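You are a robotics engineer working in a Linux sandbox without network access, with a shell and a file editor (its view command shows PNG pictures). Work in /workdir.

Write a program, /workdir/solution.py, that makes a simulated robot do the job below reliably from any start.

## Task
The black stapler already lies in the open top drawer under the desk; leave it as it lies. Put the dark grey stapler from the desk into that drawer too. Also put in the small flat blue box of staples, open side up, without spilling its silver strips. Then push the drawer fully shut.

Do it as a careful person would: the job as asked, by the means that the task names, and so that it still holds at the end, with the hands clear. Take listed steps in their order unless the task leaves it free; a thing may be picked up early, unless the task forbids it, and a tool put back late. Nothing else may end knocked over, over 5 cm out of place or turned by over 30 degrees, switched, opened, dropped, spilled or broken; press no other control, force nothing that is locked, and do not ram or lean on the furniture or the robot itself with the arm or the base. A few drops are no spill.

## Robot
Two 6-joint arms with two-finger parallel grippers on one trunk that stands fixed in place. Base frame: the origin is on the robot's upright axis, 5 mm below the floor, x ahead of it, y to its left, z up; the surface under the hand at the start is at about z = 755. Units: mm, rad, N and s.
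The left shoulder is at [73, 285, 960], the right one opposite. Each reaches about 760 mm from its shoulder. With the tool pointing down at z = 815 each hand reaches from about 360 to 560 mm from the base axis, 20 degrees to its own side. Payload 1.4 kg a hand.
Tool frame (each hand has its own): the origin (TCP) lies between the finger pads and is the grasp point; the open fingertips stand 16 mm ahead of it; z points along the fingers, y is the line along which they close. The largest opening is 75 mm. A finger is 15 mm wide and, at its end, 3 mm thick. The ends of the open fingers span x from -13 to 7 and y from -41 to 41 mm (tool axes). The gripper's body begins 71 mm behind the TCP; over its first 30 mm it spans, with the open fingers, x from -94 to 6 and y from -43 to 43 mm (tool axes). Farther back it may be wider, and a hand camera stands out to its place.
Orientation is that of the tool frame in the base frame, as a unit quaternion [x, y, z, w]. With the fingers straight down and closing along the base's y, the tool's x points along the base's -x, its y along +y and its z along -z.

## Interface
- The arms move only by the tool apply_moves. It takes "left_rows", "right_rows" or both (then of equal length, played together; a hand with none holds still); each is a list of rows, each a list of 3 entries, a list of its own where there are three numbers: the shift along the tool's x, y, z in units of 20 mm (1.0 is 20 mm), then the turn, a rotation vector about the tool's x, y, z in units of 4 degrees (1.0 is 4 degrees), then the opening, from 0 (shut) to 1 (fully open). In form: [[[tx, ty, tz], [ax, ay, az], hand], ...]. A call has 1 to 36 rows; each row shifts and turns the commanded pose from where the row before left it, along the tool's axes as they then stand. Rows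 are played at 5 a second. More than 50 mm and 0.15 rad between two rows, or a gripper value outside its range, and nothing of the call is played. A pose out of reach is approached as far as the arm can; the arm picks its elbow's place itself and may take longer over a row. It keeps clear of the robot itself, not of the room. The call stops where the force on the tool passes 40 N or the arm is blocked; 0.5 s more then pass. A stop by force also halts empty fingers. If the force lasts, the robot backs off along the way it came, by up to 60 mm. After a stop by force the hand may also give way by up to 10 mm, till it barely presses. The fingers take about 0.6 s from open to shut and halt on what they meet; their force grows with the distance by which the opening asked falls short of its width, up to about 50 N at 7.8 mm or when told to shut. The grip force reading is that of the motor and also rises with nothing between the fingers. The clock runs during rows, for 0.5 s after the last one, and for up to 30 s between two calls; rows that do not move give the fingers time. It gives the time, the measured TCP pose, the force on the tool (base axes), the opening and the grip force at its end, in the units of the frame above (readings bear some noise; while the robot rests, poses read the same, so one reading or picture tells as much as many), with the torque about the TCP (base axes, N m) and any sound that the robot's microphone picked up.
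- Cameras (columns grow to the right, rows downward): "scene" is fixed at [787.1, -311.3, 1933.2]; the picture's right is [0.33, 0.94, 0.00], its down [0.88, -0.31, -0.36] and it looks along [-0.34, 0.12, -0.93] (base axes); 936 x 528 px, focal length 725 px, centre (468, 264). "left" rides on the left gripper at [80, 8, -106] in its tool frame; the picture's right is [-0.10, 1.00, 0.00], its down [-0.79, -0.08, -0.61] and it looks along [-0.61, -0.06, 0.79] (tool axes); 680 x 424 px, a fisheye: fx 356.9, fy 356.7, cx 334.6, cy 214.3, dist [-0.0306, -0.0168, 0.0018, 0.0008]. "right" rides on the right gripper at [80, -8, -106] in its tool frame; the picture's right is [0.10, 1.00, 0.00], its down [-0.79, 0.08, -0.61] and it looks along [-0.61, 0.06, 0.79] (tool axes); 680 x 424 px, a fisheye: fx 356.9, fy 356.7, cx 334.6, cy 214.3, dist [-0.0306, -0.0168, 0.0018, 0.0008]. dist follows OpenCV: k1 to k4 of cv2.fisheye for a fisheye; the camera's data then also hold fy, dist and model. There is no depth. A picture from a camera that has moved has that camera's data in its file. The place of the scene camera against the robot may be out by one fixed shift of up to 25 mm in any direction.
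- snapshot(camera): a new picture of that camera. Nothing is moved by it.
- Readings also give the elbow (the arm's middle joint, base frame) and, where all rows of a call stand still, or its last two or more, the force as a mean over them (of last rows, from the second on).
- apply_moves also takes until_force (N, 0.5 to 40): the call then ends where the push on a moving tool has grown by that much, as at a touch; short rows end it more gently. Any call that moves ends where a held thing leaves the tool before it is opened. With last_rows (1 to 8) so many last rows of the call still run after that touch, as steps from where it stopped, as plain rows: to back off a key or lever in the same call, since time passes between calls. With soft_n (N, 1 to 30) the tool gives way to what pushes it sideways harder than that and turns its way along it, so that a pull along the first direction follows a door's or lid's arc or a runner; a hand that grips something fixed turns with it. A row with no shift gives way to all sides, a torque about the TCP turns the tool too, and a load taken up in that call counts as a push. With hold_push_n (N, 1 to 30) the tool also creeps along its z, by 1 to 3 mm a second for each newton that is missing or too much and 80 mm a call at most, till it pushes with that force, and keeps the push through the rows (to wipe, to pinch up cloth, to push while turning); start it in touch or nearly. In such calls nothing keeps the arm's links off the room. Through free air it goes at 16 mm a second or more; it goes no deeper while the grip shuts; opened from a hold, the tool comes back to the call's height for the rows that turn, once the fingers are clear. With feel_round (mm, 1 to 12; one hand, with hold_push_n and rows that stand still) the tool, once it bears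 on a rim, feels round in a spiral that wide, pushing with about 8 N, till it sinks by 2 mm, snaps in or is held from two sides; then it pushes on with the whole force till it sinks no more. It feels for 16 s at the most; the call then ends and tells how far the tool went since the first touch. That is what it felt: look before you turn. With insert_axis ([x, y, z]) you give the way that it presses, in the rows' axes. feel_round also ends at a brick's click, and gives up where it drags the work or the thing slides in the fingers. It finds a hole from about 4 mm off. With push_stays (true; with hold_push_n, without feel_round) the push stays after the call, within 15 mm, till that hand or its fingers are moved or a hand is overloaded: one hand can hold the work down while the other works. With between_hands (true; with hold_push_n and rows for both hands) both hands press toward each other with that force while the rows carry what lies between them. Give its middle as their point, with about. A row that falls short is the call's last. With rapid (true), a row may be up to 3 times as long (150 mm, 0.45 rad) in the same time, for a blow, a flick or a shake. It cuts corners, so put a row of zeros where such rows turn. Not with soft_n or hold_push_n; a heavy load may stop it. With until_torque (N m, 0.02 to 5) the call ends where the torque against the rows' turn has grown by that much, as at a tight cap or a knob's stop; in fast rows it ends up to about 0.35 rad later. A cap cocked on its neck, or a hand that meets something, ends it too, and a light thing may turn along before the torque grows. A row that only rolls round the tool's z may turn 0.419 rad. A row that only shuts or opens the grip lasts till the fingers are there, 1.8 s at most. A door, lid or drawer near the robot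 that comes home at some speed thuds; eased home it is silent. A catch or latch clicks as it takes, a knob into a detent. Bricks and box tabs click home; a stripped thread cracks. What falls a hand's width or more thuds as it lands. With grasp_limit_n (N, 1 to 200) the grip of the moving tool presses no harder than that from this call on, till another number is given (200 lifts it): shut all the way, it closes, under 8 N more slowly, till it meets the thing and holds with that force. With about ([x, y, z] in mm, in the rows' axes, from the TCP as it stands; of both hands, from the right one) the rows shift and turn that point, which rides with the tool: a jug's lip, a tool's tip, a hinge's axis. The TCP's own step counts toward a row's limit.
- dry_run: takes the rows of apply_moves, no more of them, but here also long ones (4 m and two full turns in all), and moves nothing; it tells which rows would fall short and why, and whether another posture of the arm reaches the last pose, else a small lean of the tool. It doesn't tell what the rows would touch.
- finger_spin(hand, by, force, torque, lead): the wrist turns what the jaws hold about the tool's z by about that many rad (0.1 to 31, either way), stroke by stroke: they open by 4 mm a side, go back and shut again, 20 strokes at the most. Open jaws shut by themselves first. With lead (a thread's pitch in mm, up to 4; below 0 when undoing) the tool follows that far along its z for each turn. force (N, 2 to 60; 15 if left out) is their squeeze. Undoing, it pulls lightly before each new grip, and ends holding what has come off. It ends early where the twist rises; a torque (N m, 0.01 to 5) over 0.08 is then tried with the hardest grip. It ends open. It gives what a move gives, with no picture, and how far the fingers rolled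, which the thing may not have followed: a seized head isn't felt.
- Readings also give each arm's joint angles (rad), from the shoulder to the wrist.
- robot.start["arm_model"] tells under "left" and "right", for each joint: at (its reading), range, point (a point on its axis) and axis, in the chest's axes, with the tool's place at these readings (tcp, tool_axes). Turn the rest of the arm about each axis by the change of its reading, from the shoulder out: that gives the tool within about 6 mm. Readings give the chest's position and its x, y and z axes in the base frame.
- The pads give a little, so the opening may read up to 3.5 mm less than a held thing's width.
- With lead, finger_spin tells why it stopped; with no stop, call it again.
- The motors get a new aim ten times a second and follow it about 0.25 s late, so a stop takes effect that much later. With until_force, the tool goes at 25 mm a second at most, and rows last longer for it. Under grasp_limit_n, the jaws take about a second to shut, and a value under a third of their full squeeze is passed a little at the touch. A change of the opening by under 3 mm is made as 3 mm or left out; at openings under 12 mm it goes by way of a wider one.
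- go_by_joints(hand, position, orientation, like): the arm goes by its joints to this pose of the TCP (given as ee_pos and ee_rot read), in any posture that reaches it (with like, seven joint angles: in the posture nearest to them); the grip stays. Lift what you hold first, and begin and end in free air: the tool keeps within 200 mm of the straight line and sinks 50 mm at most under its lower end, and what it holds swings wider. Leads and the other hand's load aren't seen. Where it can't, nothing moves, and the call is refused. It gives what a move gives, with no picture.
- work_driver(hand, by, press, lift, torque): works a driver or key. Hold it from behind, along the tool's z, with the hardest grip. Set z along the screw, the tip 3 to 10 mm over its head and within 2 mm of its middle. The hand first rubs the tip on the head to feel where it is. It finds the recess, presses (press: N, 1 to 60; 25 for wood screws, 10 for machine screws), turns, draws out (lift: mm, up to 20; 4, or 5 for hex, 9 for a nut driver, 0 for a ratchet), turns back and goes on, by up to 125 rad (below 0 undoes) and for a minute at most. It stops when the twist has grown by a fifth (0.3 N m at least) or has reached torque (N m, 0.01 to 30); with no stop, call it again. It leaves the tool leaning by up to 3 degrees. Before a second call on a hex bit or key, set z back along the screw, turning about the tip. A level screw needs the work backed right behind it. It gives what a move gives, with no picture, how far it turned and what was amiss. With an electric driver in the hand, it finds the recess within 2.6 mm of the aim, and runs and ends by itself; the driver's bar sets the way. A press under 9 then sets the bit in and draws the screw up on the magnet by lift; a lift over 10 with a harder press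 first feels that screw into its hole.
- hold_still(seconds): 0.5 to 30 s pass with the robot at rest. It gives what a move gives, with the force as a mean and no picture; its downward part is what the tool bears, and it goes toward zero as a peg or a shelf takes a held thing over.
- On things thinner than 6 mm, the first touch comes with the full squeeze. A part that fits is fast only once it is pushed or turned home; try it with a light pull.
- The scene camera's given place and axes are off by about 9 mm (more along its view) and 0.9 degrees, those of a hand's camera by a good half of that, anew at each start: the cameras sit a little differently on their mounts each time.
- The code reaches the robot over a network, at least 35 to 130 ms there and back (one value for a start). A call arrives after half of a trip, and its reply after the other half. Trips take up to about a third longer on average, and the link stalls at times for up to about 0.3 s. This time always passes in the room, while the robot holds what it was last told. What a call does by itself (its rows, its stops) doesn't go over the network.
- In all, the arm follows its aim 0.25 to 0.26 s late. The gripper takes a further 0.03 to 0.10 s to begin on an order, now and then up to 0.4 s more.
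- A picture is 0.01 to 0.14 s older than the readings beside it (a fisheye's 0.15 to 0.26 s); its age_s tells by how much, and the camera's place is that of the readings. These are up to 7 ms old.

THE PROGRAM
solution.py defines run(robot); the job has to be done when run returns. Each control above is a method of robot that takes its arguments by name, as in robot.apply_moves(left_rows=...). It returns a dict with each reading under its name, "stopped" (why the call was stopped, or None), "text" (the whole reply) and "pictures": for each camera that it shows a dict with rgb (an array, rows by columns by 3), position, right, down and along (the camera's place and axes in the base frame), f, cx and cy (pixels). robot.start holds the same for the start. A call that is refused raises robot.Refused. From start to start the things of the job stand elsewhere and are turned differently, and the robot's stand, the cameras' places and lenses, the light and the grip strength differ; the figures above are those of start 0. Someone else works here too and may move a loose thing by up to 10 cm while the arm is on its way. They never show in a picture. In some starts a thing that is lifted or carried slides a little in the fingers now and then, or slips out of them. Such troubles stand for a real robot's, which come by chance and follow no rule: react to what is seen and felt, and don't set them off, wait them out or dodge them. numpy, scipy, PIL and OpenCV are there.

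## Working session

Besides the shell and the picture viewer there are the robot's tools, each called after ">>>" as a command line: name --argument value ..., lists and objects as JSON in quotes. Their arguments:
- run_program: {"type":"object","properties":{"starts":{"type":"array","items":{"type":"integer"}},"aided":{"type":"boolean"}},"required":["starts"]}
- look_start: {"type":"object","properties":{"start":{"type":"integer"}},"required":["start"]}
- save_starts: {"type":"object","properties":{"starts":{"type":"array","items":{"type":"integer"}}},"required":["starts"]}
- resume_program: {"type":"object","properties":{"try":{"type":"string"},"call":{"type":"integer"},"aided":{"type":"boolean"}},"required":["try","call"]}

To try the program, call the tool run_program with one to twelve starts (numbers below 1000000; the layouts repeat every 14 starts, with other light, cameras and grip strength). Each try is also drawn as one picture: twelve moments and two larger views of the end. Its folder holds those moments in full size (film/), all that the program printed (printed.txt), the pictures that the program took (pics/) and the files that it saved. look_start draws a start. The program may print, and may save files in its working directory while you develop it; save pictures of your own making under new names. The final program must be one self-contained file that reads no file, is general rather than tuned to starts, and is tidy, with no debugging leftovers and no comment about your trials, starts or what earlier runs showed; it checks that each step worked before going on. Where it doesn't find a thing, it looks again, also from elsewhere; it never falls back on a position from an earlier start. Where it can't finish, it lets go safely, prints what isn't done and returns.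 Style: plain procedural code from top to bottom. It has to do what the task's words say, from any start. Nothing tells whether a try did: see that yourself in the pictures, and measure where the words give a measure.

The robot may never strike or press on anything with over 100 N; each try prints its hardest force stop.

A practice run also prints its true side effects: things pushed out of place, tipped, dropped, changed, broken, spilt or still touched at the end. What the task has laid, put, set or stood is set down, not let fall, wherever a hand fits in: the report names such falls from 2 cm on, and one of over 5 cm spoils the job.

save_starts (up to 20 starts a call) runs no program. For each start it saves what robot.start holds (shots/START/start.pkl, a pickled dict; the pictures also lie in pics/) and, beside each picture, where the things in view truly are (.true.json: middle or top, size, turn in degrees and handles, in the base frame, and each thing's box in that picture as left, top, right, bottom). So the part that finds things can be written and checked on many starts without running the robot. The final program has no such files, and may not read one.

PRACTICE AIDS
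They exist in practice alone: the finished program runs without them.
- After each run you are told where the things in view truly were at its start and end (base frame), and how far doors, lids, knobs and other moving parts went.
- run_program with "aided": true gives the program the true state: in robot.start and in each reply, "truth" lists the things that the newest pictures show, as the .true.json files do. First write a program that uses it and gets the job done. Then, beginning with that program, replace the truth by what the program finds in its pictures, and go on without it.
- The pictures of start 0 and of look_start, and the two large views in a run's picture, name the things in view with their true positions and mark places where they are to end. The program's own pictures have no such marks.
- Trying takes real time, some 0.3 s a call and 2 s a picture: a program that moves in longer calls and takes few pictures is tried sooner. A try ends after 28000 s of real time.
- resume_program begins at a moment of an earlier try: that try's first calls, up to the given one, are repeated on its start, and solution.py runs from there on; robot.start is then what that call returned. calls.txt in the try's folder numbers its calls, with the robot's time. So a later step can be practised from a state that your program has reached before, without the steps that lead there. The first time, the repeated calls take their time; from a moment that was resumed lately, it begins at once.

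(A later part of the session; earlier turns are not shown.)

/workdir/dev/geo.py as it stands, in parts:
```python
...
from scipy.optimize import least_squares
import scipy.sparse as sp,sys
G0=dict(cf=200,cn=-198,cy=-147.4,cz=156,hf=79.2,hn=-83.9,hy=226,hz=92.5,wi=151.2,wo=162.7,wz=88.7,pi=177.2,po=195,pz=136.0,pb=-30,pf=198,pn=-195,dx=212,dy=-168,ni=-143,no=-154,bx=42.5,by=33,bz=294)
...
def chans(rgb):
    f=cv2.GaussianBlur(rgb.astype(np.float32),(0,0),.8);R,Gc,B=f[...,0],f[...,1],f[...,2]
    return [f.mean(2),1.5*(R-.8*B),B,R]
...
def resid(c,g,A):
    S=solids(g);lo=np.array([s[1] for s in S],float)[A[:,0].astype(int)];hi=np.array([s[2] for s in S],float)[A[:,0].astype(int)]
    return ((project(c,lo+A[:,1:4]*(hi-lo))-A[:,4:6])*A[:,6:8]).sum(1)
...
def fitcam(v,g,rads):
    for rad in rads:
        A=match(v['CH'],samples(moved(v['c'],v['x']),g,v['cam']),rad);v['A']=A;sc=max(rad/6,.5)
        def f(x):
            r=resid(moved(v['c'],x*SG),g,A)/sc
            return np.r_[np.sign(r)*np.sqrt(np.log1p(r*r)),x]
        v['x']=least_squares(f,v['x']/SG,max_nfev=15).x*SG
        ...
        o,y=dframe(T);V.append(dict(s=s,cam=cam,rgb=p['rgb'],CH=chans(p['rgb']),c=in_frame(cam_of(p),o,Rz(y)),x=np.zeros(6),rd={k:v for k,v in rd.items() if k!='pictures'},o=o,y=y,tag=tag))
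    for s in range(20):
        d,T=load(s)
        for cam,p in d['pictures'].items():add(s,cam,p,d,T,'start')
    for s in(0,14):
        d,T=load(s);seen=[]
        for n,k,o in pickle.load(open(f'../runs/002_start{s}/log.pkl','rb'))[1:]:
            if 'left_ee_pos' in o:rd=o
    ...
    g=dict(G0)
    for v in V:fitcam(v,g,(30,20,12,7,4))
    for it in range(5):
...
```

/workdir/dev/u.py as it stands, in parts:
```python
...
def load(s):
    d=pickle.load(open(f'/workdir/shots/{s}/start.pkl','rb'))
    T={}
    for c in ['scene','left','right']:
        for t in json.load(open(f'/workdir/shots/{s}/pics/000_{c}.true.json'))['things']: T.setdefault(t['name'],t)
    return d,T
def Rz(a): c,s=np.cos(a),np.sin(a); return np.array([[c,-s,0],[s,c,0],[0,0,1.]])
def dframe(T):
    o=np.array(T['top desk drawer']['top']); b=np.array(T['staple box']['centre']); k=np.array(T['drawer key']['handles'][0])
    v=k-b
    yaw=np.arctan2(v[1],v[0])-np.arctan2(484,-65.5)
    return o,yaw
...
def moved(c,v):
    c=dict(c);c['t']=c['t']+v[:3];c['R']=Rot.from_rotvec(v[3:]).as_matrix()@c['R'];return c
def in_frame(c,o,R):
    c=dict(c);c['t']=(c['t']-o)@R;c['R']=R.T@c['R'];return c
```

View /workdir/dev/v.png

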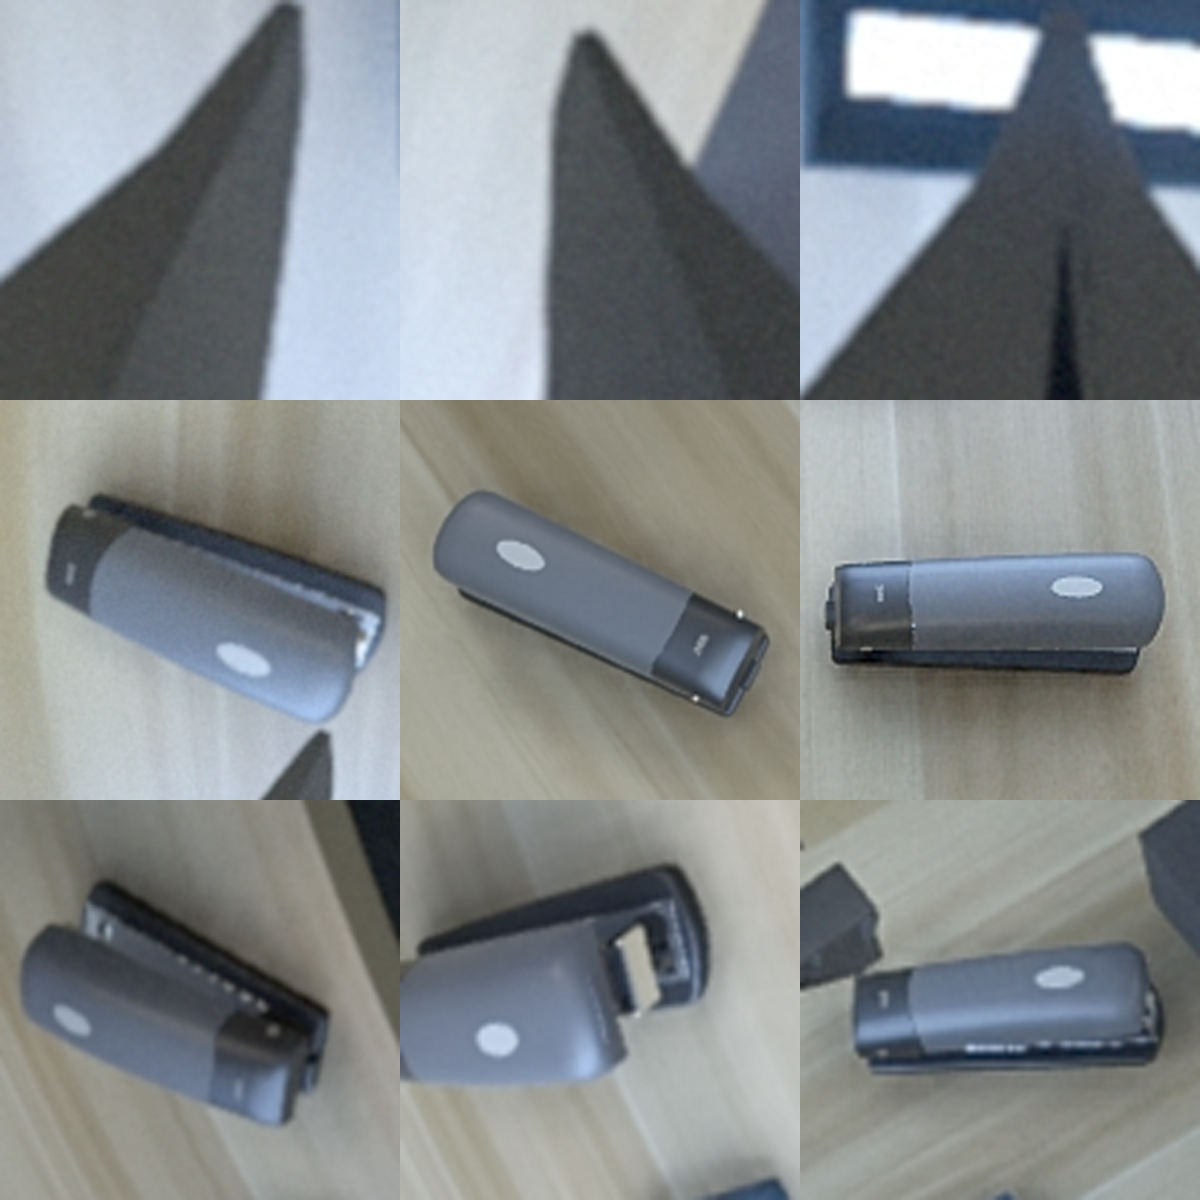

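```bash
cd /workdir/dev; cat > logger.py <<'E'


# ---- development logger
import pickle as _pk, time as _tm, traceback as _tb, io as _io, contextlib as _cl
_run = run
class _Log:
    def __init__(s, r): s._r = r; s.log = [("start", {}, r.start)]; s.start = r.start; s.Refused = r.Refused
    def __getattr__(s, n):
        f = getattr(s._r, n)
        def g(*a, **k):
            try: out = f(*a, **k)
            except s.Refused as e:
                s.log.append((n, k, {"refused": str(e)})); print("  [refused]", e); raise
            s.log.append((n, k, out))
            if out.get("stopped"): print("  [call %d stopped]" % (len(s.log) - 1), out["stopped"])
            for key in out:
                if "sound" in key or "hear" in key or "micro" in key: print("  [call %d]" % (len(s.log) - 1), key, out[key])
            return out
        return g
def run(robot):
    global _R
    _R = r = _Log(robot); buf = _io.StringIO()
    np.set_printoptions(precision=1, suppress=True, linewidth=200)
    with _cl.redirect_stdout(buf):
        try: _run(r)
        except Exception: _tb.print_exc(file=buf)
    open("out.txt", "w").write(buf.getvalue())
    _pk.dump(r.log, open("log.pkl", "wb"))
    print(buf.getvalue().strip().split("\n")[-1][:200], "| cpu %.0f s" % _tm.process_time())
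E
sed -e '/range(1,6)/d; /range(3)/d' e1.py > e2.py; cat e2.py logger.py > ../solution.py
```

```text
(no output)
```

>>> run_program --starts '[3,17]'

```text
start 3: the program ran to its end; ended at 54 s after 66 calls; force stops 0; side effects: none; picture: runs/005_start3/film.png
truly, at the start (base frame, mm): grey stapler middle [286.0, -376.0, 773.0], turned -11.0 degrees; top desk drawer top [534.0, -81.0, 478.0], turned 179.0 degrees; staple box middle [440.0, -345.0, 764.0], turned 179.0 degrees; top drawer middle [535.0, -67.0, 504.0], slid to 341.0 (shut 0.0, open 350.0); grey stapler lever middle [288.0, -369.0, 801.0], turned to -0.0 degrees (shut 0.0, open 10.0); grey stapler tray middle [289.0, -365.0, 784.0], slid to 0.2 (shut 0.0, open 82.0); staple strip middle [414.0, -346.0, 764.0], turned -178.0 degrees; staple strip middle [440.0, -346.0, 764.0], turned 179.0 degrees; staple strip middle [466.0, -345.0, 764.0], turned 176.0 degrees; drawer key middle [385.0, 105.0, 587.0], turned to 0.0 degrees (shut 0.0, open 90.0)
truly, at the end (base frame, mm): grey stapler middle [286.0, -376.0, 773.0], turned -11.0 degrees; top desk drawer top [534.0, -81.0, 478.0], turned 179.0 degrees; staple box middle [440.0, -345.0, 764.0], turned 179.0 degrees; top drawer middle [535.0, -67.0, 504.0], slid to 341.0 (shut 0.0, open 350.0); grey stapler lever middle [288.0, -369.0, 801.0], turned to -0.0 degrees (shut 0.0, open 10.0); grey stapler release button middle [272.0, -445.0, 773.0], slid to -0.0 (shut 0.0, open 3.0); grey stapler tray middle [289.0, -365.0, 784.0], slid to 0.2 (shut 0.0, open 82.0); staple strip middle [414.0, -346.0, 764.0], turned -178.0 degrees; staple strip middle [440.0, -346.0, 764.0], turned 179.0 degrees; staple strip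 middle [466.0, -345.0, 764.0], turned 176.0 degrees; drawer key middle [385.0, 105.0, 587.0], turned to 0.0 degrees (shut 0.0, open 90.0); black stapler lever middle [606.0, -104.0, 519.0], turned to -0.0 degrees (shut 0.0, open 12.0)
truly, parts that move: top drawer slides from 0 (shut) to 350 (open) mm: 341 at the start, 341 to 341 on the way, 341 at the end; grey stapler lever turns from 0 (shut) to 10 (open) degrees: -0 at the start, -0 to -0 on the way, -0 at the end; grey stapler tray slides from 0 (shut) to 82 (open) mm: 0.2 at the start, 0.2 to 0.2 on the way, 0.2 at the end; drawer key turns from 0 (shut) to 90 (open) degrees: 0 at the start, 0 to 0 on the way, 0 at the end; grey stapler release button slides from 0 (shut) to 3 (open) mm: -0 at the start, -0 to -0 on the way, -0 at the end; black stapler lever turns from 0 (shut) to 12 (open) degrees: -0 at the start, -0 to -0 on the way, -0 at the end; middle drawer slides from 0 (shut) to 350 (open) mm: 0 at the start, 0 to 0 on the way, 0 at the end; black stapler tray slides from 0 (shut) to 82 (open) mm: 0.2 at the start, 0.2 to 0.2 on the way, 0.2 at the end
left [400.   0. 900.] -90 0 err [-0.6  1.1  1.9] [-0.5 -0.  -0.4] F [-6.3, 7.5, -0.7] None [] 53.4 | cpu 1 s

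start 17: the program ran to its end; ended at 48 s after 66 calls; force stops 0; side effects: none; picture: runs/005_start17/film.png
truly, at the start (base frame, mm): grey stapler middle [286.0, -376.0, 774.0], turned -11.0 degrees; top desk drawer top [534.0, -81.0, 478.0], turned 179.0 degrees; staple box middle [440.0, -345.0, 765.0], turned 179.0 degrees; top drawer middle [535.0, -67.0, 505.0], slid to 341.0 (shut 0.0, open 350.0); grey stapler lever middle [288.0, -369.0, 802.0], turned to -0.0 degrees (shut 0.0, open 10.0); grey stapler tray middle [289.0, -365.0, 785.0], slid to 0.2 (shut 0.0, open 82.0); staple strip middle [414.0, -346.0, 765.0], turned -178.0 degrees; staple strip middle [440.0, -346.0, 765.0], turned 179.0 degrees; staple strip middle [466.0, -345.0, 765.0], turned 176.0 degrees; drawer key middle [385.0, 105.0, 588.0], turned to 0.0 degrees (shut 0.0, open 90.0)
truly, at the end (base frame, mm): grey stapler middle [286.0, -376.0, 774.0], turned -11.0 degrees; top desk drawer top [534.0, -81.0, 478.0], turned 179.0 degrees; staple box middle [440.0, -345.0, 765.0], turned 179.0 degrees; top drawer middle [535.0, -67.0, 505.0], slid to 341.0 (shut 0.0, open 350.0); grey stapler lever middle [288.0, -369.0, 802.0], turned to -0.0 degrees (shut 0.0, open 10.0); grey stapler release button middle [272.0, -445.0, 774.0], slid to -0.0 (shut 0.0, open 3.0); grey stapler tray middle [289.0, -365.0, 785.0], slid to 0.2 (shut 0.0, open 82.0); staple strip middle [414.0, -346.0, 765.0], turned -178.0 degrees; staple strip middle [440.0, -346.0, 765.0], turned 179.0 degrees; staple strip middle [466.0, -345.0, 765.0], turned 176.0 degrees; drawer key middle [385.0, 105.0, 588.0], turned to 0.0 degrees (shut 0.0, open 90.0); black stapler lever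 middle [606.0, -104.0, 520.0], turned to -0.0 degrees (shut 0.0, open 12.0)
truly, parts that move: top drawer slides from 0 (shut) to 350 (open) mm: 341 at the start, 341 to 341 on the way, 341 at the end; grey stapler lever turns from 0 (shut) to 10 (open) degrees: -0 at the start, -0 to -0 on the way, -0 at the end; grey stapler tray slides from 0 (shut) to 82 (open) mm: 0.2 at the start, 0.2 to 0.2 on the way, 0.2 at the end; drawer key turns from 0 (shut) to 90 (open) degrees: 0 at the start, 0 to 0 on the way, 0 at the end; grey stapler release button slides from 0 (shut) to 3 (open) mm: -0 at the start, -0 to -0 on the way, -0 at the end; black stapler lever turns from 0 (shut) to 12 (open) degrees: -0 at the start, -0 to -0 on the way, -0 at the end; black stapler tray slides from 0 (shut) to 82 (open) mm: 0.2 at the start, 0.2 to 0.2 on the way, 0.2 at the end; middle drawer slides from 0 (shut) to 350 (open) mm: 0 at the start, 0 to 0 on the way, 0 at the end
left [400.   0. 900.] -90 0 err [ 1.6 -0.4  4.7] [-0.7 -0.2 -0.4] F [-1.5, 2.5, 1.0] None [] 47.7 | cpu 1 s
```

```bash
cd /workdir/dev; cat > p1_base.py <<'E'
"""Put the grey stapler and the box of staples into the open top drawer, then shut the drawer.

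Lengths are in mm, angles in rad, poses are 4 x 4 matrices. The desk frame has its origin in the
middle of the open drawer's floor, y along the way the drawer opens and z up.

Every picture is matched against the outlines of the furniture, the things and the fingers. That
tells where they are, and it also calibrates the cameras and the arms against the desk.
"""
import itertools

import cv2
import numpy as np
from scipy.linalg import block_diag
from scipy.ndimage import map_coordinates
from scipy.spatial import ConvexHull
from scipy.spatial.transform import Rotation

HANDS = ("right", "left")
SIDE = {"left": 1, "right": -1}
OTHER = {"left": "right", "right": "left"}


# ---------------------------------------------------------------- poses

def shift(x=0.0, y=0.0, z=0.0):
    """A translation; arrays give a stack of poses."""
    xyz = np.stack(np.broadcast_arrays(x, y, z), -1)
    pose = np.tile(np.eye(4), xyz.shape[:-1] + (1, 1))
    pose[..., :3, 3] = xyz
    return pose


def turn(axis, angle):
    """A rotation about "x", "y" or "z"; an array of angles gives a stack of poses."""
    i, j = {"x": (1, 2), "y": (2, 0), "z": (0, 1)}[axis]
    pose = np.tile(np.eye(4), np.shape(angle) + (1, 1))
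    pose[..., i, i] = pose[..., j, j] = np.cos(angle)
    pose[..., j, i] = np.sin(angle)
    pose[..., i, j] = -np.sin(angle)
    return pose


def make_pose(position, rotation):
    pose = shift(*position)
    pose[:3, :3] = rotation.as_matrix()
    return pose


def from_vector(vector):
    return make_pose(vector[:3], Rotation.from_rotvec(vector[3:]))


def to_vector(pose):
    return np.r_[pose[:3, 3], Rotation.from_matrix(pose[:3, :3]).as_rotvec()]


def invert(pose):
    return np.linalg.inv(pose)


def apply(pose, points):
    """Points (n x 3) moved by a pose or by each pose of a stack."""
    return points @ np.swapaxes(pose[..., :3, :3], -1, -2) + pose[..., None, :3, 3]


def length(vectors):
    return np.linalg.norm(vectors, axis=-1)


def unit(vectors):
    return vectors / np.maximum(length(vectors), 1e-9)[..., None]


def wrap(angle):
    return (angle + np.pi) % (2 * np.pi) - np.pi


def grid(*axes):
    """All combinations of the given values, as one flat array for each axis."""
    return [values.ravel() for values in np.meshgrid(*axes, indexing="ij")]


def between(start, end, step, turn_step):
    """Poses along the straight way from start (left out) to end."""
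    way = to_vector(invert(start) @ end)
    count = max(1, int(np.ceil(max(length(way[:3]) / step, length(way[3:]) / turn_step))))
    return [start @ from_vector(way * k / count) for k in range(1, count + 1)]


# ---------------------------------------------------------------- the arms

ARM_BASE = np.array([60.0, 300.0, 960.0])
SHOULDER_OUT, UPPER_ARM, FOREARM, FOREARM_RISE, WRIST = 20.0, 264.0, 245.0, 60.0, 74.0
TOOL_LENGTH, TOOL_OFFSET = 166.3, 44.0
JOINT_LOW = np.array([-2.58, -1.53, 0.04, -1.535, 0.04, -2.059])
JOINT_HIGH = np.array([3.01, 2.059, 3.05, 1.535, 3.10, 2.059])
FULL_GAP, FINGERTIP = 75.0, 16.0


def arm_frames(hand, joints):
    """Poses of the shoulder, the elbow, the two wrist joints and the tool in the base frame."""
    q, side = np.moveaxis(joints, -1, 0), SIDE[hand]
    root = shift(*(ARM_BASE * [1, side, 1])) @ turn("z", -side * q[0])
    shoulder = root @ shift(SHOULDER_OUT) @ turn("y", q[1])
    elbow = shoulder @ shift(z=UPPER_ARM) @ turn("y", q[2] - np.pi / 2)
    wrist = elbow @ shift(FOREARM, 0, FOREARM_RISE) @ turn("y", q[3])
    flange = wrist @ shift(WRIST) @ turn("z", side * (q[4] - np.pi / 2)) @ turn("x", -side * q[5])
    tool = flange @ shift(TOOL_LENGTH, 0, -TOOL_OFFSET) @ turn("y", np.pi / 2)
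    return shoulder, elbow, wrist, flange, tool


def solve_joints(hand, tool):
    """Joint angles for tool poses in the base frame, and the reach to spare (below 0: none)."""
    side = SIDE[hand]
    across, along = tool[..., :3, 0], tool[..., :3, 2]
    centre = tool[..., :3, 3] - TOOL_LENGTH * along - TOOL_OFFSET * across - ARM_BASE * [1, side, 1]
    heading = np.arctan2(centre[..., 1], centre[..., 0])
    local = turn("z", -heading) @ tool
    pitch = np.arctan2(-local[..., 2, 2], local[..., 0, 2])
    swing = np.arcsin(np.clip(local[..., 1, 2], -1, 1))
    rest = turn("z", -swing) @ turn("y", -pitch) @ local
    roll = np.arctan2(rest[..., 2, 1], rest[..., 1, 1])
    out = length(centre[..., :2]) - SHOULDER_OUT - WRIST * np.cos(pitch)
    up = centre[..., 2] + WRIST * np.sin(pitch)
    span, fore = np.hypot(out, up), np.hypot(FOREARM, FOREARM_RISE)
    bend = np.arccos(np.clip((span**2 - UPPER_ARM**2 - fore**2) / (2 * UPPER_ARM * fore), -1, 1))
    lift = np.arctan2(out, up) - np.arctan2(fore * np.sin(bend), UPPER_ARM + fore * np.cos(bend))
    elbow = bend + np.arctan2(FOREARM_RISE, FOREARM)
    joints = np.stack([-side * heading, lift, elbow, wrap(pitch - lift - elbow + np.pi / 2),
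                       np.pi / 2 + side * swing, -side * roll], -1)
    free = np.minimum(joints - JOINT_LOW, JOINT_HIGH - joints).min(-1)
    return joints, np.minimum(UPPER_ARM + fore - span, 150 * free)


def joint_loads(frames):
    """Rough gravity torques on the three pitch joints, to which their sag is proportional."""
    points = np.array([frame[:2, 3] for frame in frames])
    out = length(points - points[0])
    weights = np.array([0, 13, 8, 9, 5]) / 1000
    return np.array([weights[k + 1:] @ (out[k + 1:] - out[k]) for k in range(3)])
E
cat > t.py <<'E'
from p1_base import *
r=np.random.default_rng(0)
for h in HANDS:
    q=r.uniform([-1,0,.4,0,1,-2],[1,1,1.5,1.5,2,2],(100,6));T=arm_frames(h,q)[-1];q2,m=solve_joints(h,T);print(abs(q2-q).max())
E
python3 t.py
ls ../runs
sed -i "s/for s in range(20):/for s in list(range(56))+[63,68,82,96]:/; s/for s in(0,14):/for s in(0,14,3,17):/; s#f'../runs/002_start{s}/log.pkl'#glob.glob(f'../runs/00[2-4]_start{s}/log.pkl')[0]#; s/^import scipy.sparse as sp,sys/import glob/; s/(30,20,12,7,4)/(45,30,20,12,7,4)/" geo.py; time python3 geo.py | sed 's/np.float64//g'
```

```text
1.915134717478395e-14
1.2490009027033011e-14
002_start0
002_start14
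005_start17
005_start3Traceback (most recent call last):
  File "/workdir/dev/geo.py", line 88, in <module>
    for cam,p in d['pictures'].items():add(s,cam,p,d,T,'start')
                                       ~~~^^^^^^^^^^^^^^^^^^^^^
  File "/workdir/dev/geo.py", line 85, in add
    o,y=dframe(T);V.append(dict(s=s,cam=cam,rgb=p['rgb'],CH=chans(p['rgb']),c=in_frame(cam_of(p),o,Rz(y)),x=np.zeros(6),rd={k:v for k,v in rd.items() if k!='pictures'},o=o,y=y,tag=tag))
        ~~~~~~^^^
  File "/workdir/dev/u.py", line 12, in dframe
    o=np.array(T['top desk drawer']['top']); b=np.array(T['staple box']['centre']); k=np.array(T['drawer key']['handles'][0])
                                                                                               ~^^^^^^^^^^^^^^
KeyError: 'drawer key'

real	0m1.221s
user	0m1.030s
sys	0m0.362s
```

```bash
cd /workdir/dev
python3 - <<'E'
s=open('u.py').read()
s=s.replace("""    return d,T
""","""    T['start']=s
    return d,T
""").replace("""def dframe(T):
""","""def dframe(T):
    if T['start']>=14:
        T0=load(T['start']%14)[1];o,y=dframe(T0);return o+np.array(T['staple box']['centre'])-T0['staple box']['centre'],y
""")
s+="SAVED=list(range(56))+[63,68,82,96]\n"
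open('u.py','w').write(s)
E
sed -i 's/00\[2-4\]/00[2-5]/' geo.py;  time python3 geo.py | sed 's/np.float64//g'
cat > t.py <<'E'
from geo import *
import p1_base as B
g,V=pickle.load(open('geo.pkl','rb'))
np.set_printoptions(precision=1)
def fk(h,q): T=B.arm_frames(h,q)[-1];return T[:3,3],T[:3,:3],0
for s in(3,17):
  for h in('right','left'):
    W=[v for v in V if v['s']==s and v['cam']==h and v['q'][0]>.75]
    for v in W:
        v['j']=np.delete(v['rd'][h+'_joint angles'],2);v['tq']=np.r_[0,B.joint_loads(B.arm_frames(h,v['j'])),0,0];v['fk']=fk(h,v['j'])
    def cam(v,x):
        D=Rz(v['y']);c=v['c'];p0,R0,_=v['fk'];p,R,_=fk(h,v['j']+np.radians(x[:6]+v['tq']*np.r_[0,x[12:15],0,0]))
        ct=(D@c['t']+v['o']-p0)@R0+x[6:9];cR=Rot.from_rotvec(np.radians(x[9:12])).as_matrix()@R0.T@D@c['R']
        return in_frame({**c,'t':p+R@ct,'R':R@cR},v['o']+x[15:18],D@Rz(np.radians(x[18])))
    for ks in(1e-3,.3):
        S=np.r_[1,2,2,4,3,3,4,4,4,.5,.5,.5,ks,ks,ks,.5,.5,.5,.1]
        def f(x):
            r=np.concatenate([resid(cam(v,x),g,v['A'])-resid(moved(v['c'],v['x']),g,v['A']) for v in W])
            return np.r_[r/5,x/S]
        o=least_squares(f,np.zeros(19));x=o.x
        print(s,h,'dq',x[:6],'mt',x[6:12],'k',x[12:15]*10,x[15:],'rms',5*o.fun[:-19].std().round(3))
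    print('  tcp err',np.array([fk(h,v['j']+np.radians(x[:6]+v['tq']*np.r_[0,x[12:15],0,0]))[0]-v['fk'][0] for v in W])[::3].ravel())
    print('  px',np.array([np.sqrt(np.mean((resid(cam(v,x),g,v['A'])-resid(moved(v['c'],v['x']),g,v['A']))**2)) for v in W]))
E
python3 t.py; grep -l "black stapler" ../shots/*/pics/*.true.json | wc -l
```

```text
{'cf': 204.5, 'cn': -198.2, 'cy': -145.9, 'cz': 149.2, 'hf': 76.7, 'hn': -85.1, 'hy': 228.6, 'hz': 92.4, 'wi': 147.5, 'wo': 159.8, 'wz': 92.8, 'pi': 179.7, 'po': 195.0, 'pz': 123.7, 'pb': -25.2, 'pf': 203.0, 'pn': -198.1, 'dx': 212.5, 'dy': -166.2, 'ni': -145.6, 'no': -157.9, 'bx': 41.8, 'by': 32.6, 'bz': 294.0}
[(9, 'right', 'start', (0.68), 164), (26, 'right', 'start', (0.73), 149), (41, 'right', 'start', (0.75), 173), (48, 'right', 'start', (0.72), 221), (0, 'right', 'run', (0.69), 130), (0, 'right', 'run', (0.73), 135), (14, 'right', 'run', (0.74), 138), (3, 'right', 'run', (0.74), 88), (3, 'right', 'run', (0.67), 67), (3, 'right', 'run', (0.68), 104), (3, 'right', 'run', (0.64), 42), (3, 'right', 'run', (0.61), 127), (17, 'right', 'run', (0.74), 99), (17, 'right', 'run', (0.57), 81), (17, 'right', 'run', (0.66), 112), (17, 'right', 'run', (0.6), 126)]
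3 right dq [-0.2  2.  -3.   6.1  1.3 -1.8] mt [-5.4  3.7  8.3  0.2  0.4 -0.2] k [-0.  0.  0.] [-7.1 -3.7  0.9  0.1] rms 3.74
3 right dq [-0.2  3.9 -3.8  7.1  1.1 -1.6] mt [-3.8  4.6 10.   0.4  0.1 -0.2] k [-1.2 -1.3  2.8] [-6.2 -3.   0.4  0.1] rms 3.755
  tcp err [ -9.4  -4.4   8.3  -8.2  -5.4   7.6 -10.8  -9.9   2.6  -8.6  -4.3  -2.5  -7.7  -9.5   3.3]
  px [ 2.   1.8  5.9  1.2  3.6  1.6  2.3  2.2  3.3  4.2 10.4  2.4  6.2  6.9  2.8]
3 left dq [ 0.1  0.6 -0.3 -2.2 -2.  -0.5] mt [ 2.5 -0.1 -3.5  0.2 -0.6  0. ] k [ 0. -0. -0.] [ 0.8 -0.8 -0.   0.1] rms 1.3
3 left dq [ 0.1 -0.9  0.7 -2.4 -2.1 -0.7] mt [ 1.5 -0.2 -2.5  0.1 -0.4  0. ] k [ 0.9 -0.8 -2.2] [ 0.8 -0.6  0.2 -0. ] rms 1.18
  tcp err [  0.8 -10.5  -0.2   5.3  -8.8  -3.7]
  px [1.1 0.6 1.2 0.8 1.1 1.9]
17 right dq [-0.5  1.9 -4.3  7.1  1.7 -1.5] mt [ 3.   5.7 -3.9  1.3 -0.3 -0.3] k [-0.  0.  0.] [-5.1 -3.5  0.8  0.4] rms 5.205
17 right dq [-0.5  2.1 -5.2  7.2  1.7 -1.4] mt [ 3.7  6.  -3.6  1.4 -0.3 -0.3] k [-0.1  1.5  5. ] [-4.8 -3.2  0.2  0.3] rms 5.185
  tcp err [ -9.1  -8.1  13.9  -7.7  -8.3  12.1  -9.1  -8.9   9.   -8.2  -8.1   4.8  -4.8 -12.1   6.5  -8.1 -13.6   8.7]
  px [ 5.3  5.2  5.4  2.1 13.4  7.2  2.   2.4  3.3  4.9  9.3  3.   5.8  4.4  5.3  3.4]
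17 left dq [-0.   0.7 -0.3 -2.4 -2.1 -0.8] mt [ 2.8 -4.1 -5.2  0.6 -0.2  0.2] k [ 0. -0.  0.] [ 0.7 -0.6  0.1  0. ] rms 1.1949999999999998
17 left dq [-0.1 -0.   0.2 -2.2 -2.2 -1. ] mt [ 2.2 -4.3 -3.9  0.6 -0.1  0.2] k [ 0.4 -0.8  0.3] [ 0.7 -0.5  0.2 -0. ] rms 1.18
  tcp err [  2.2 -10.7  -1.    7.   -8.1  -4.4]
  px [1.  0.4 1.4 0.9 1.4 1.7]
0
real	1m7.347s
user	1m5.623s
sys	0m1.853s
```

```bash
cd /workdir/dev; cp t.py t_model.py; cat > t.py <<'E'
from geo import *
g,V=pickle.load(open('geo.pkl','rb'))
np.set_printoptions(precision=1)
for s in(3,17):
  v0=[v for v in V if v['s']==s and v['cam']=='right'][0];xr=v0['x'][3:].copy()
  for v in V:
    h=v['cam'];R=Rz(v['y'])
    if h!='right' or v['s']!=s:continue
    Rt=R.T@Rot.from_quat(v['rd'][h+'_ee_rot']).as_matrix();p=(np.array(v['rd'][h+'_ee_pos'])-v['o'])@R
    v['CH']=chans(v['rgb']);v['x']=np.r_[np.cross(xr,v['c']['t']-p),xr];fitcam(v,g,(16,12,7,4,3));c=moved(v['c'],v['x']);r=resid(c,g,v['A']);v['q']=np.mean(abs(r)<1),len(r);del v['CH']
    pt=c['t']+c['R']@v['c']['R'].T@(p-v['c']['t'])
    if s==3:print(np.array(v['rd'][h+'_ee_pos']).astype(int),'tcp',R@(pt-p),'rot',np.degrees(R@v['x'][3:]),round(v['q'][0],2))
pickle.dump((g,V),open('geo.pkl','wb'))
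E
python3 t.py; python3 t_model.py | grep -A2 "right.*k \[ *-\?[0-9]*\.[1-9]"
```

```text
[ 343 -334  946] tcp [ 3.   3.7 -8.1] rot [-0.3  5.7  2.1] 0.99
[ 343 -334  946] tcp [ 3.   3.4 -8.2] rot [-0.3  5.7  2.1] 0.99
[ 298 -301  949] tcp [ 3.3 -0.1 -7.7] rot [-0.8  5.6  1.9] 0.99
[ 346 -300  901] tcp [ 3.6 -0.  -8.1] rot [-0.8  5.6  1.9] 1.0
[ 350 -302  897] tcp [ 3.   0.  -9.4] rot [-1.9  5.9  1.8] 1.0
[ 397 -398  900] tcp [-0.7  9.9 -9.6] rot [-1.2  5.8  2.1] 0.87
[ 400 -251  897] tcp [  3.1  -4.4 -10.6] rot [-0.9  5.4  1.8] 0.97
[ 449 -100  902] tcp [  2.6 -14.6 -13. ] rot [-2.4  4.5  1.8] 0.93
[ 399 -329  857] tcp [ 4.1  3.3 -8.8] rot [-0.3  6.   2. ] 0.99
[ 399 -330  858] tcp [  5.    3.6 -14.8] rot [-0.9  6.2  1.9] 0.98
[ 414 -360  817] tcp [  6.4   5.7 -14.4] rot [-0.5  6.1  1.9] 0.96
[ 414 -361  817] tcp [ 4.6  3.7 -8.2] rot [0.2 5.7 1.8] 0.98
[ 301 -358  896] tcp [ 5.5  5.3 -3.6] rot [0.6 5.5 2.2] 0.99
[ 240 -369  878] tcp [ 4.3  7.7 -8.6] rot [0.7 5.9 2.1] 1.0
[ 400 -152  901] tcp [ 5.9 -8.7 -9. ] rot [-2.7  4.8  1.9] 0.98
[ 439 -141  752] tcp [  5.8 -10.4  -8.8] rot [-3.1  5.4  1.7] 0.99
[ 444 -138  624] tcp [  6.2 -13.2 -14.4] rot [2.6 4.1 2.3] 0.84
[ 451 -124  621] tcp [  2.5  -3.4 -10.8] rot [-3.9  6.   1.4] 1.0
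[ 438 -136  894] tcp [ 1.2 -7.  -8.9] rot [-3.1  5.2  2. ] 0.99
[ 300 -449  947] tcp [-9.9 13.2 32.1] rot [-2.   3.5  3. ] 0.66
3 right dq [-0.6  3.8 -3.9  5.6  0.7 -1.7] mt [-6.4  5.9  4.2  0.5  0.5 -0.2] k [-1.5  2.4  2.5] [-8.2 -2.6  0.5 -0.4] rms 2.7300000000000004
  tcp err [-12.   -4.9   1.8 -11.4  -6.1   1.7 -12.4  -6.9  -0.5 -13.2  -5.5  -6.   -9.1  -4.2   6.5  -9.3 -11.9  -0.3 -10.  -12.3   0.7]
  px [1.7 1.5 1.3 1.  3.5 3.8 1.4 2.  1.8 2.3 4.1 2.1 2.2 2.8 2.2 5.2 8.  7.3 2.7]
```

```bash
cd /workdir/dev; sed -i 's/ks,ks,ks,.5,.5,.5,.1/ks,ks,ks,30,30,30,.1/; s/for s in(3,17)/for s in(3,17,0,14)/; s/\[0\]>.75/[0]>.88/; s/\[0\]-v\[.fk.\]\[0\] for v in W\])\[::3\]/[0]-v["fk"][0]-x[15:18] for v in W])[::4]/' t_model.py; python3 t_model.py
```

```text
3 right dq [ 0.6  0.  -0.2  6.1  1.1 -1.2] mt [-3.5  2.8  4.3 -0.3  0.1 -0.1] k [0. 0. 0.] [-25.5   1.9   9.4  -0. ] rms 1.2850000000000001
3 right dq [ 0.5 -2.2  0.8  6.3  1.3 -1.3] mt [-5.3  2.3  6.7 -0.5  0.5 -0.1] k [ 1.2 -0.7  5.3] [-26.7   0.5  10.9  -0. ] rms 1.115
  tcp err [ -0.8  -0.3  -0.3   1.2  -5.2  -0.4  -1.   -0.2  -8.1   1.    3.8  -1.5   3.  -12.3  -0.1]
  px [0.4 0.3 0.1 0.5 1.1 0.7 1.  0.7 1.  1.1 1.5 1.1 1.2 1.2 2.3 2.4 1.6]
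3 left dq [-0.7  1.9 -1.8 -2.5 -2.2 -1.5] mt [-4.5  2.7  0.3  0.2 -0.2 -0.1] k [ 0.  0. -0.] [16.4 -1.5 -5.9 -0. ] rms 0.66
3 left dq [-1.  -0.4 -0.9 -2.1 -2.2 -1.7] mt [-5.9  3.  -0.5  0.1 -0.  -0.1] k [ 1.  -0.5  0.2] [17.4  1.4  1.2 -0. ] rms 0.51
  tcp err [ -7.7 -10.9   0.8  -2.4  -1.6   0. ]
  px [0.6 0.3 0.7 0.5 0.6 0.4]
17 right dq [ 0.3  1.6 -3.2  7.2  2.6 -0.6] mt [  3.8   0.7 -19.6   0.7  -0.2  -0.1] k [0. 0. 0.] [-14.7  -7.3  13.7  -0. ] rms 4.195
17 right dq [ 0.4 -4.8 -0.7  5.8  3.4 -0.8] mt [  1.   -3.1 -12.   -0.1   0.7   0.1] k [ 3.6  2.  12.1] [-19.7 -12.6   8.9  -0. ] rms 3.7
  tcp err [-4.8  3.2  4.9 -1.7 -3.9 -5.4  1.4 -3.2 -1.1]
  px [4.8 4.8 4.7 3.8 1.9 3.3 3.2 2.4 4.6 2.6 4.4 3.6]
17 left dq [-1.3  0.9 -1.2 -2.4 -2.7 -2. ] mt [-1.6 -3.2  0.   0.5 -0.2  0.2] k [ 0. -0.  0.] [14.8 -1.9  0.8 -0. ] rms 0.43999999999999995
17 left dq [-1.4  0.4 -1.1 -2.2 -2.6 -2.1] mt [-2.1 -2.9  0.1  0.5 -0.1  0.2] k [ 0.2 -0.2  0.1] [15.4 -0.8  2.2 -0. ] rms 0.43499999999999994
  tcp err [-4.8 -7.7 -0.6]
  px [0.4 0.3 0.6 0.5]
0 right dq [-0.4 -0.1  0.8 -0.8 -1.5  0.1] mt [-0.2  1.1 -9.2  0.3 -0.5 -0. ] k [ 0. -0.  0.] [-2.7  2.4  1.1  0. ] rms 1.2
0 right dq [-0.4 -1.6  1.7 -0.4 -1.5  0. ] mt [-1.1  0.6 -7.3  0.2 -0.3 -0. ] k [ 0.7 -1.3  3.5] [-3.9  1.9  3.4  0. ] rms 1.1400000000000001
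  tcp err [ 0.5  0.6 -3.5  0.6 -0.  -2.9  1.3  0.1 -2.   1.6  1.  -3.2  1.8 -1.4 -1.8]
  px [0.4 0.3 1.5 0.7 0.8 1.1 0.7 0.7 1.1 1.  0.3 2.1 0.9 1.2 1.7 1.4 1.9]
0 left dq [-0.1  0.7  1.4 -3.5  0.6  1.5] mt [ 6.1  5.8 -0.8 -0.7 -0.6 -0.2] k [ 0.  0. -0.] [  4.6   1.4 -13.5  -0. ] rms 0.545
0 left dq [-0.5 -1.   1.4 -3.2  0.6  1.2] mt [ 4.7  5.8 -0.4 -0.8 -0.5 -0.2] k [ 0.8  0.5 -0. ] [ 7.1  4.5 -9.4 -0. ] rms 0.44999999999999996
  tcp err [ 1.3 -7.1  2.5  1.  -5.   1.7]
  px [0.5 0.3 0.3 0.4 0.7]
14 right dq [-0.3 -0.3  0.7 -0.5 -1.5  1.3] mt [ 2.3  4.6 -7.7 -0.3 -0.3 -0.1] k [0. 0. 0.] [-2.7  3.   6.3  0. ] rms 1.3250000000000002
14 right dq [-0.4 -2.1  1.5 -0.4 -1.4  1.2] mt [ 1.5  3.7 -3.3 -0.5 -0.1 -0.1] k [ 0.9 -0.4  5.4] [-4.   2.   4.8  0. ] rms 1.22
  tcp err [ 0.2  1.5 -3.8  1.3  0.3 -1.7 -0.5  1.5 -2.2  0.6 -0.6 -2.1]
  px [0.7 1.5 0.8 0.9 0.5 0.6 2.5 0.9 0.7 2.1 1.  0.8 0.7 1.4 1.3 1.5]
14 left dq [ 0.1  1.1 -0.2 -2.1  0.6  2.5] mt [ 5.5  3.4 -0.6 -0.  -0.3 -0.2] k [ 0.  0. -0.] [ 2.1 -2.7 -5.   0. ] rms 0.6
14 left dq [-0.4 -0.9 -0.4 -2.   0.6  2.1] mt [ 3.8  3.4 -0.2 -0.2 -0.1 -0.2] k [0.9 1.5 0.2] [ 5.6  1.2 -1.2 -0. ] rms 0.43499999999999994
  tcp err [ 2.4 -5.3 -1.9  1.  -2.1 -3.2]
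  px [0.6 0.3 0.3 0.4 0.5]
```

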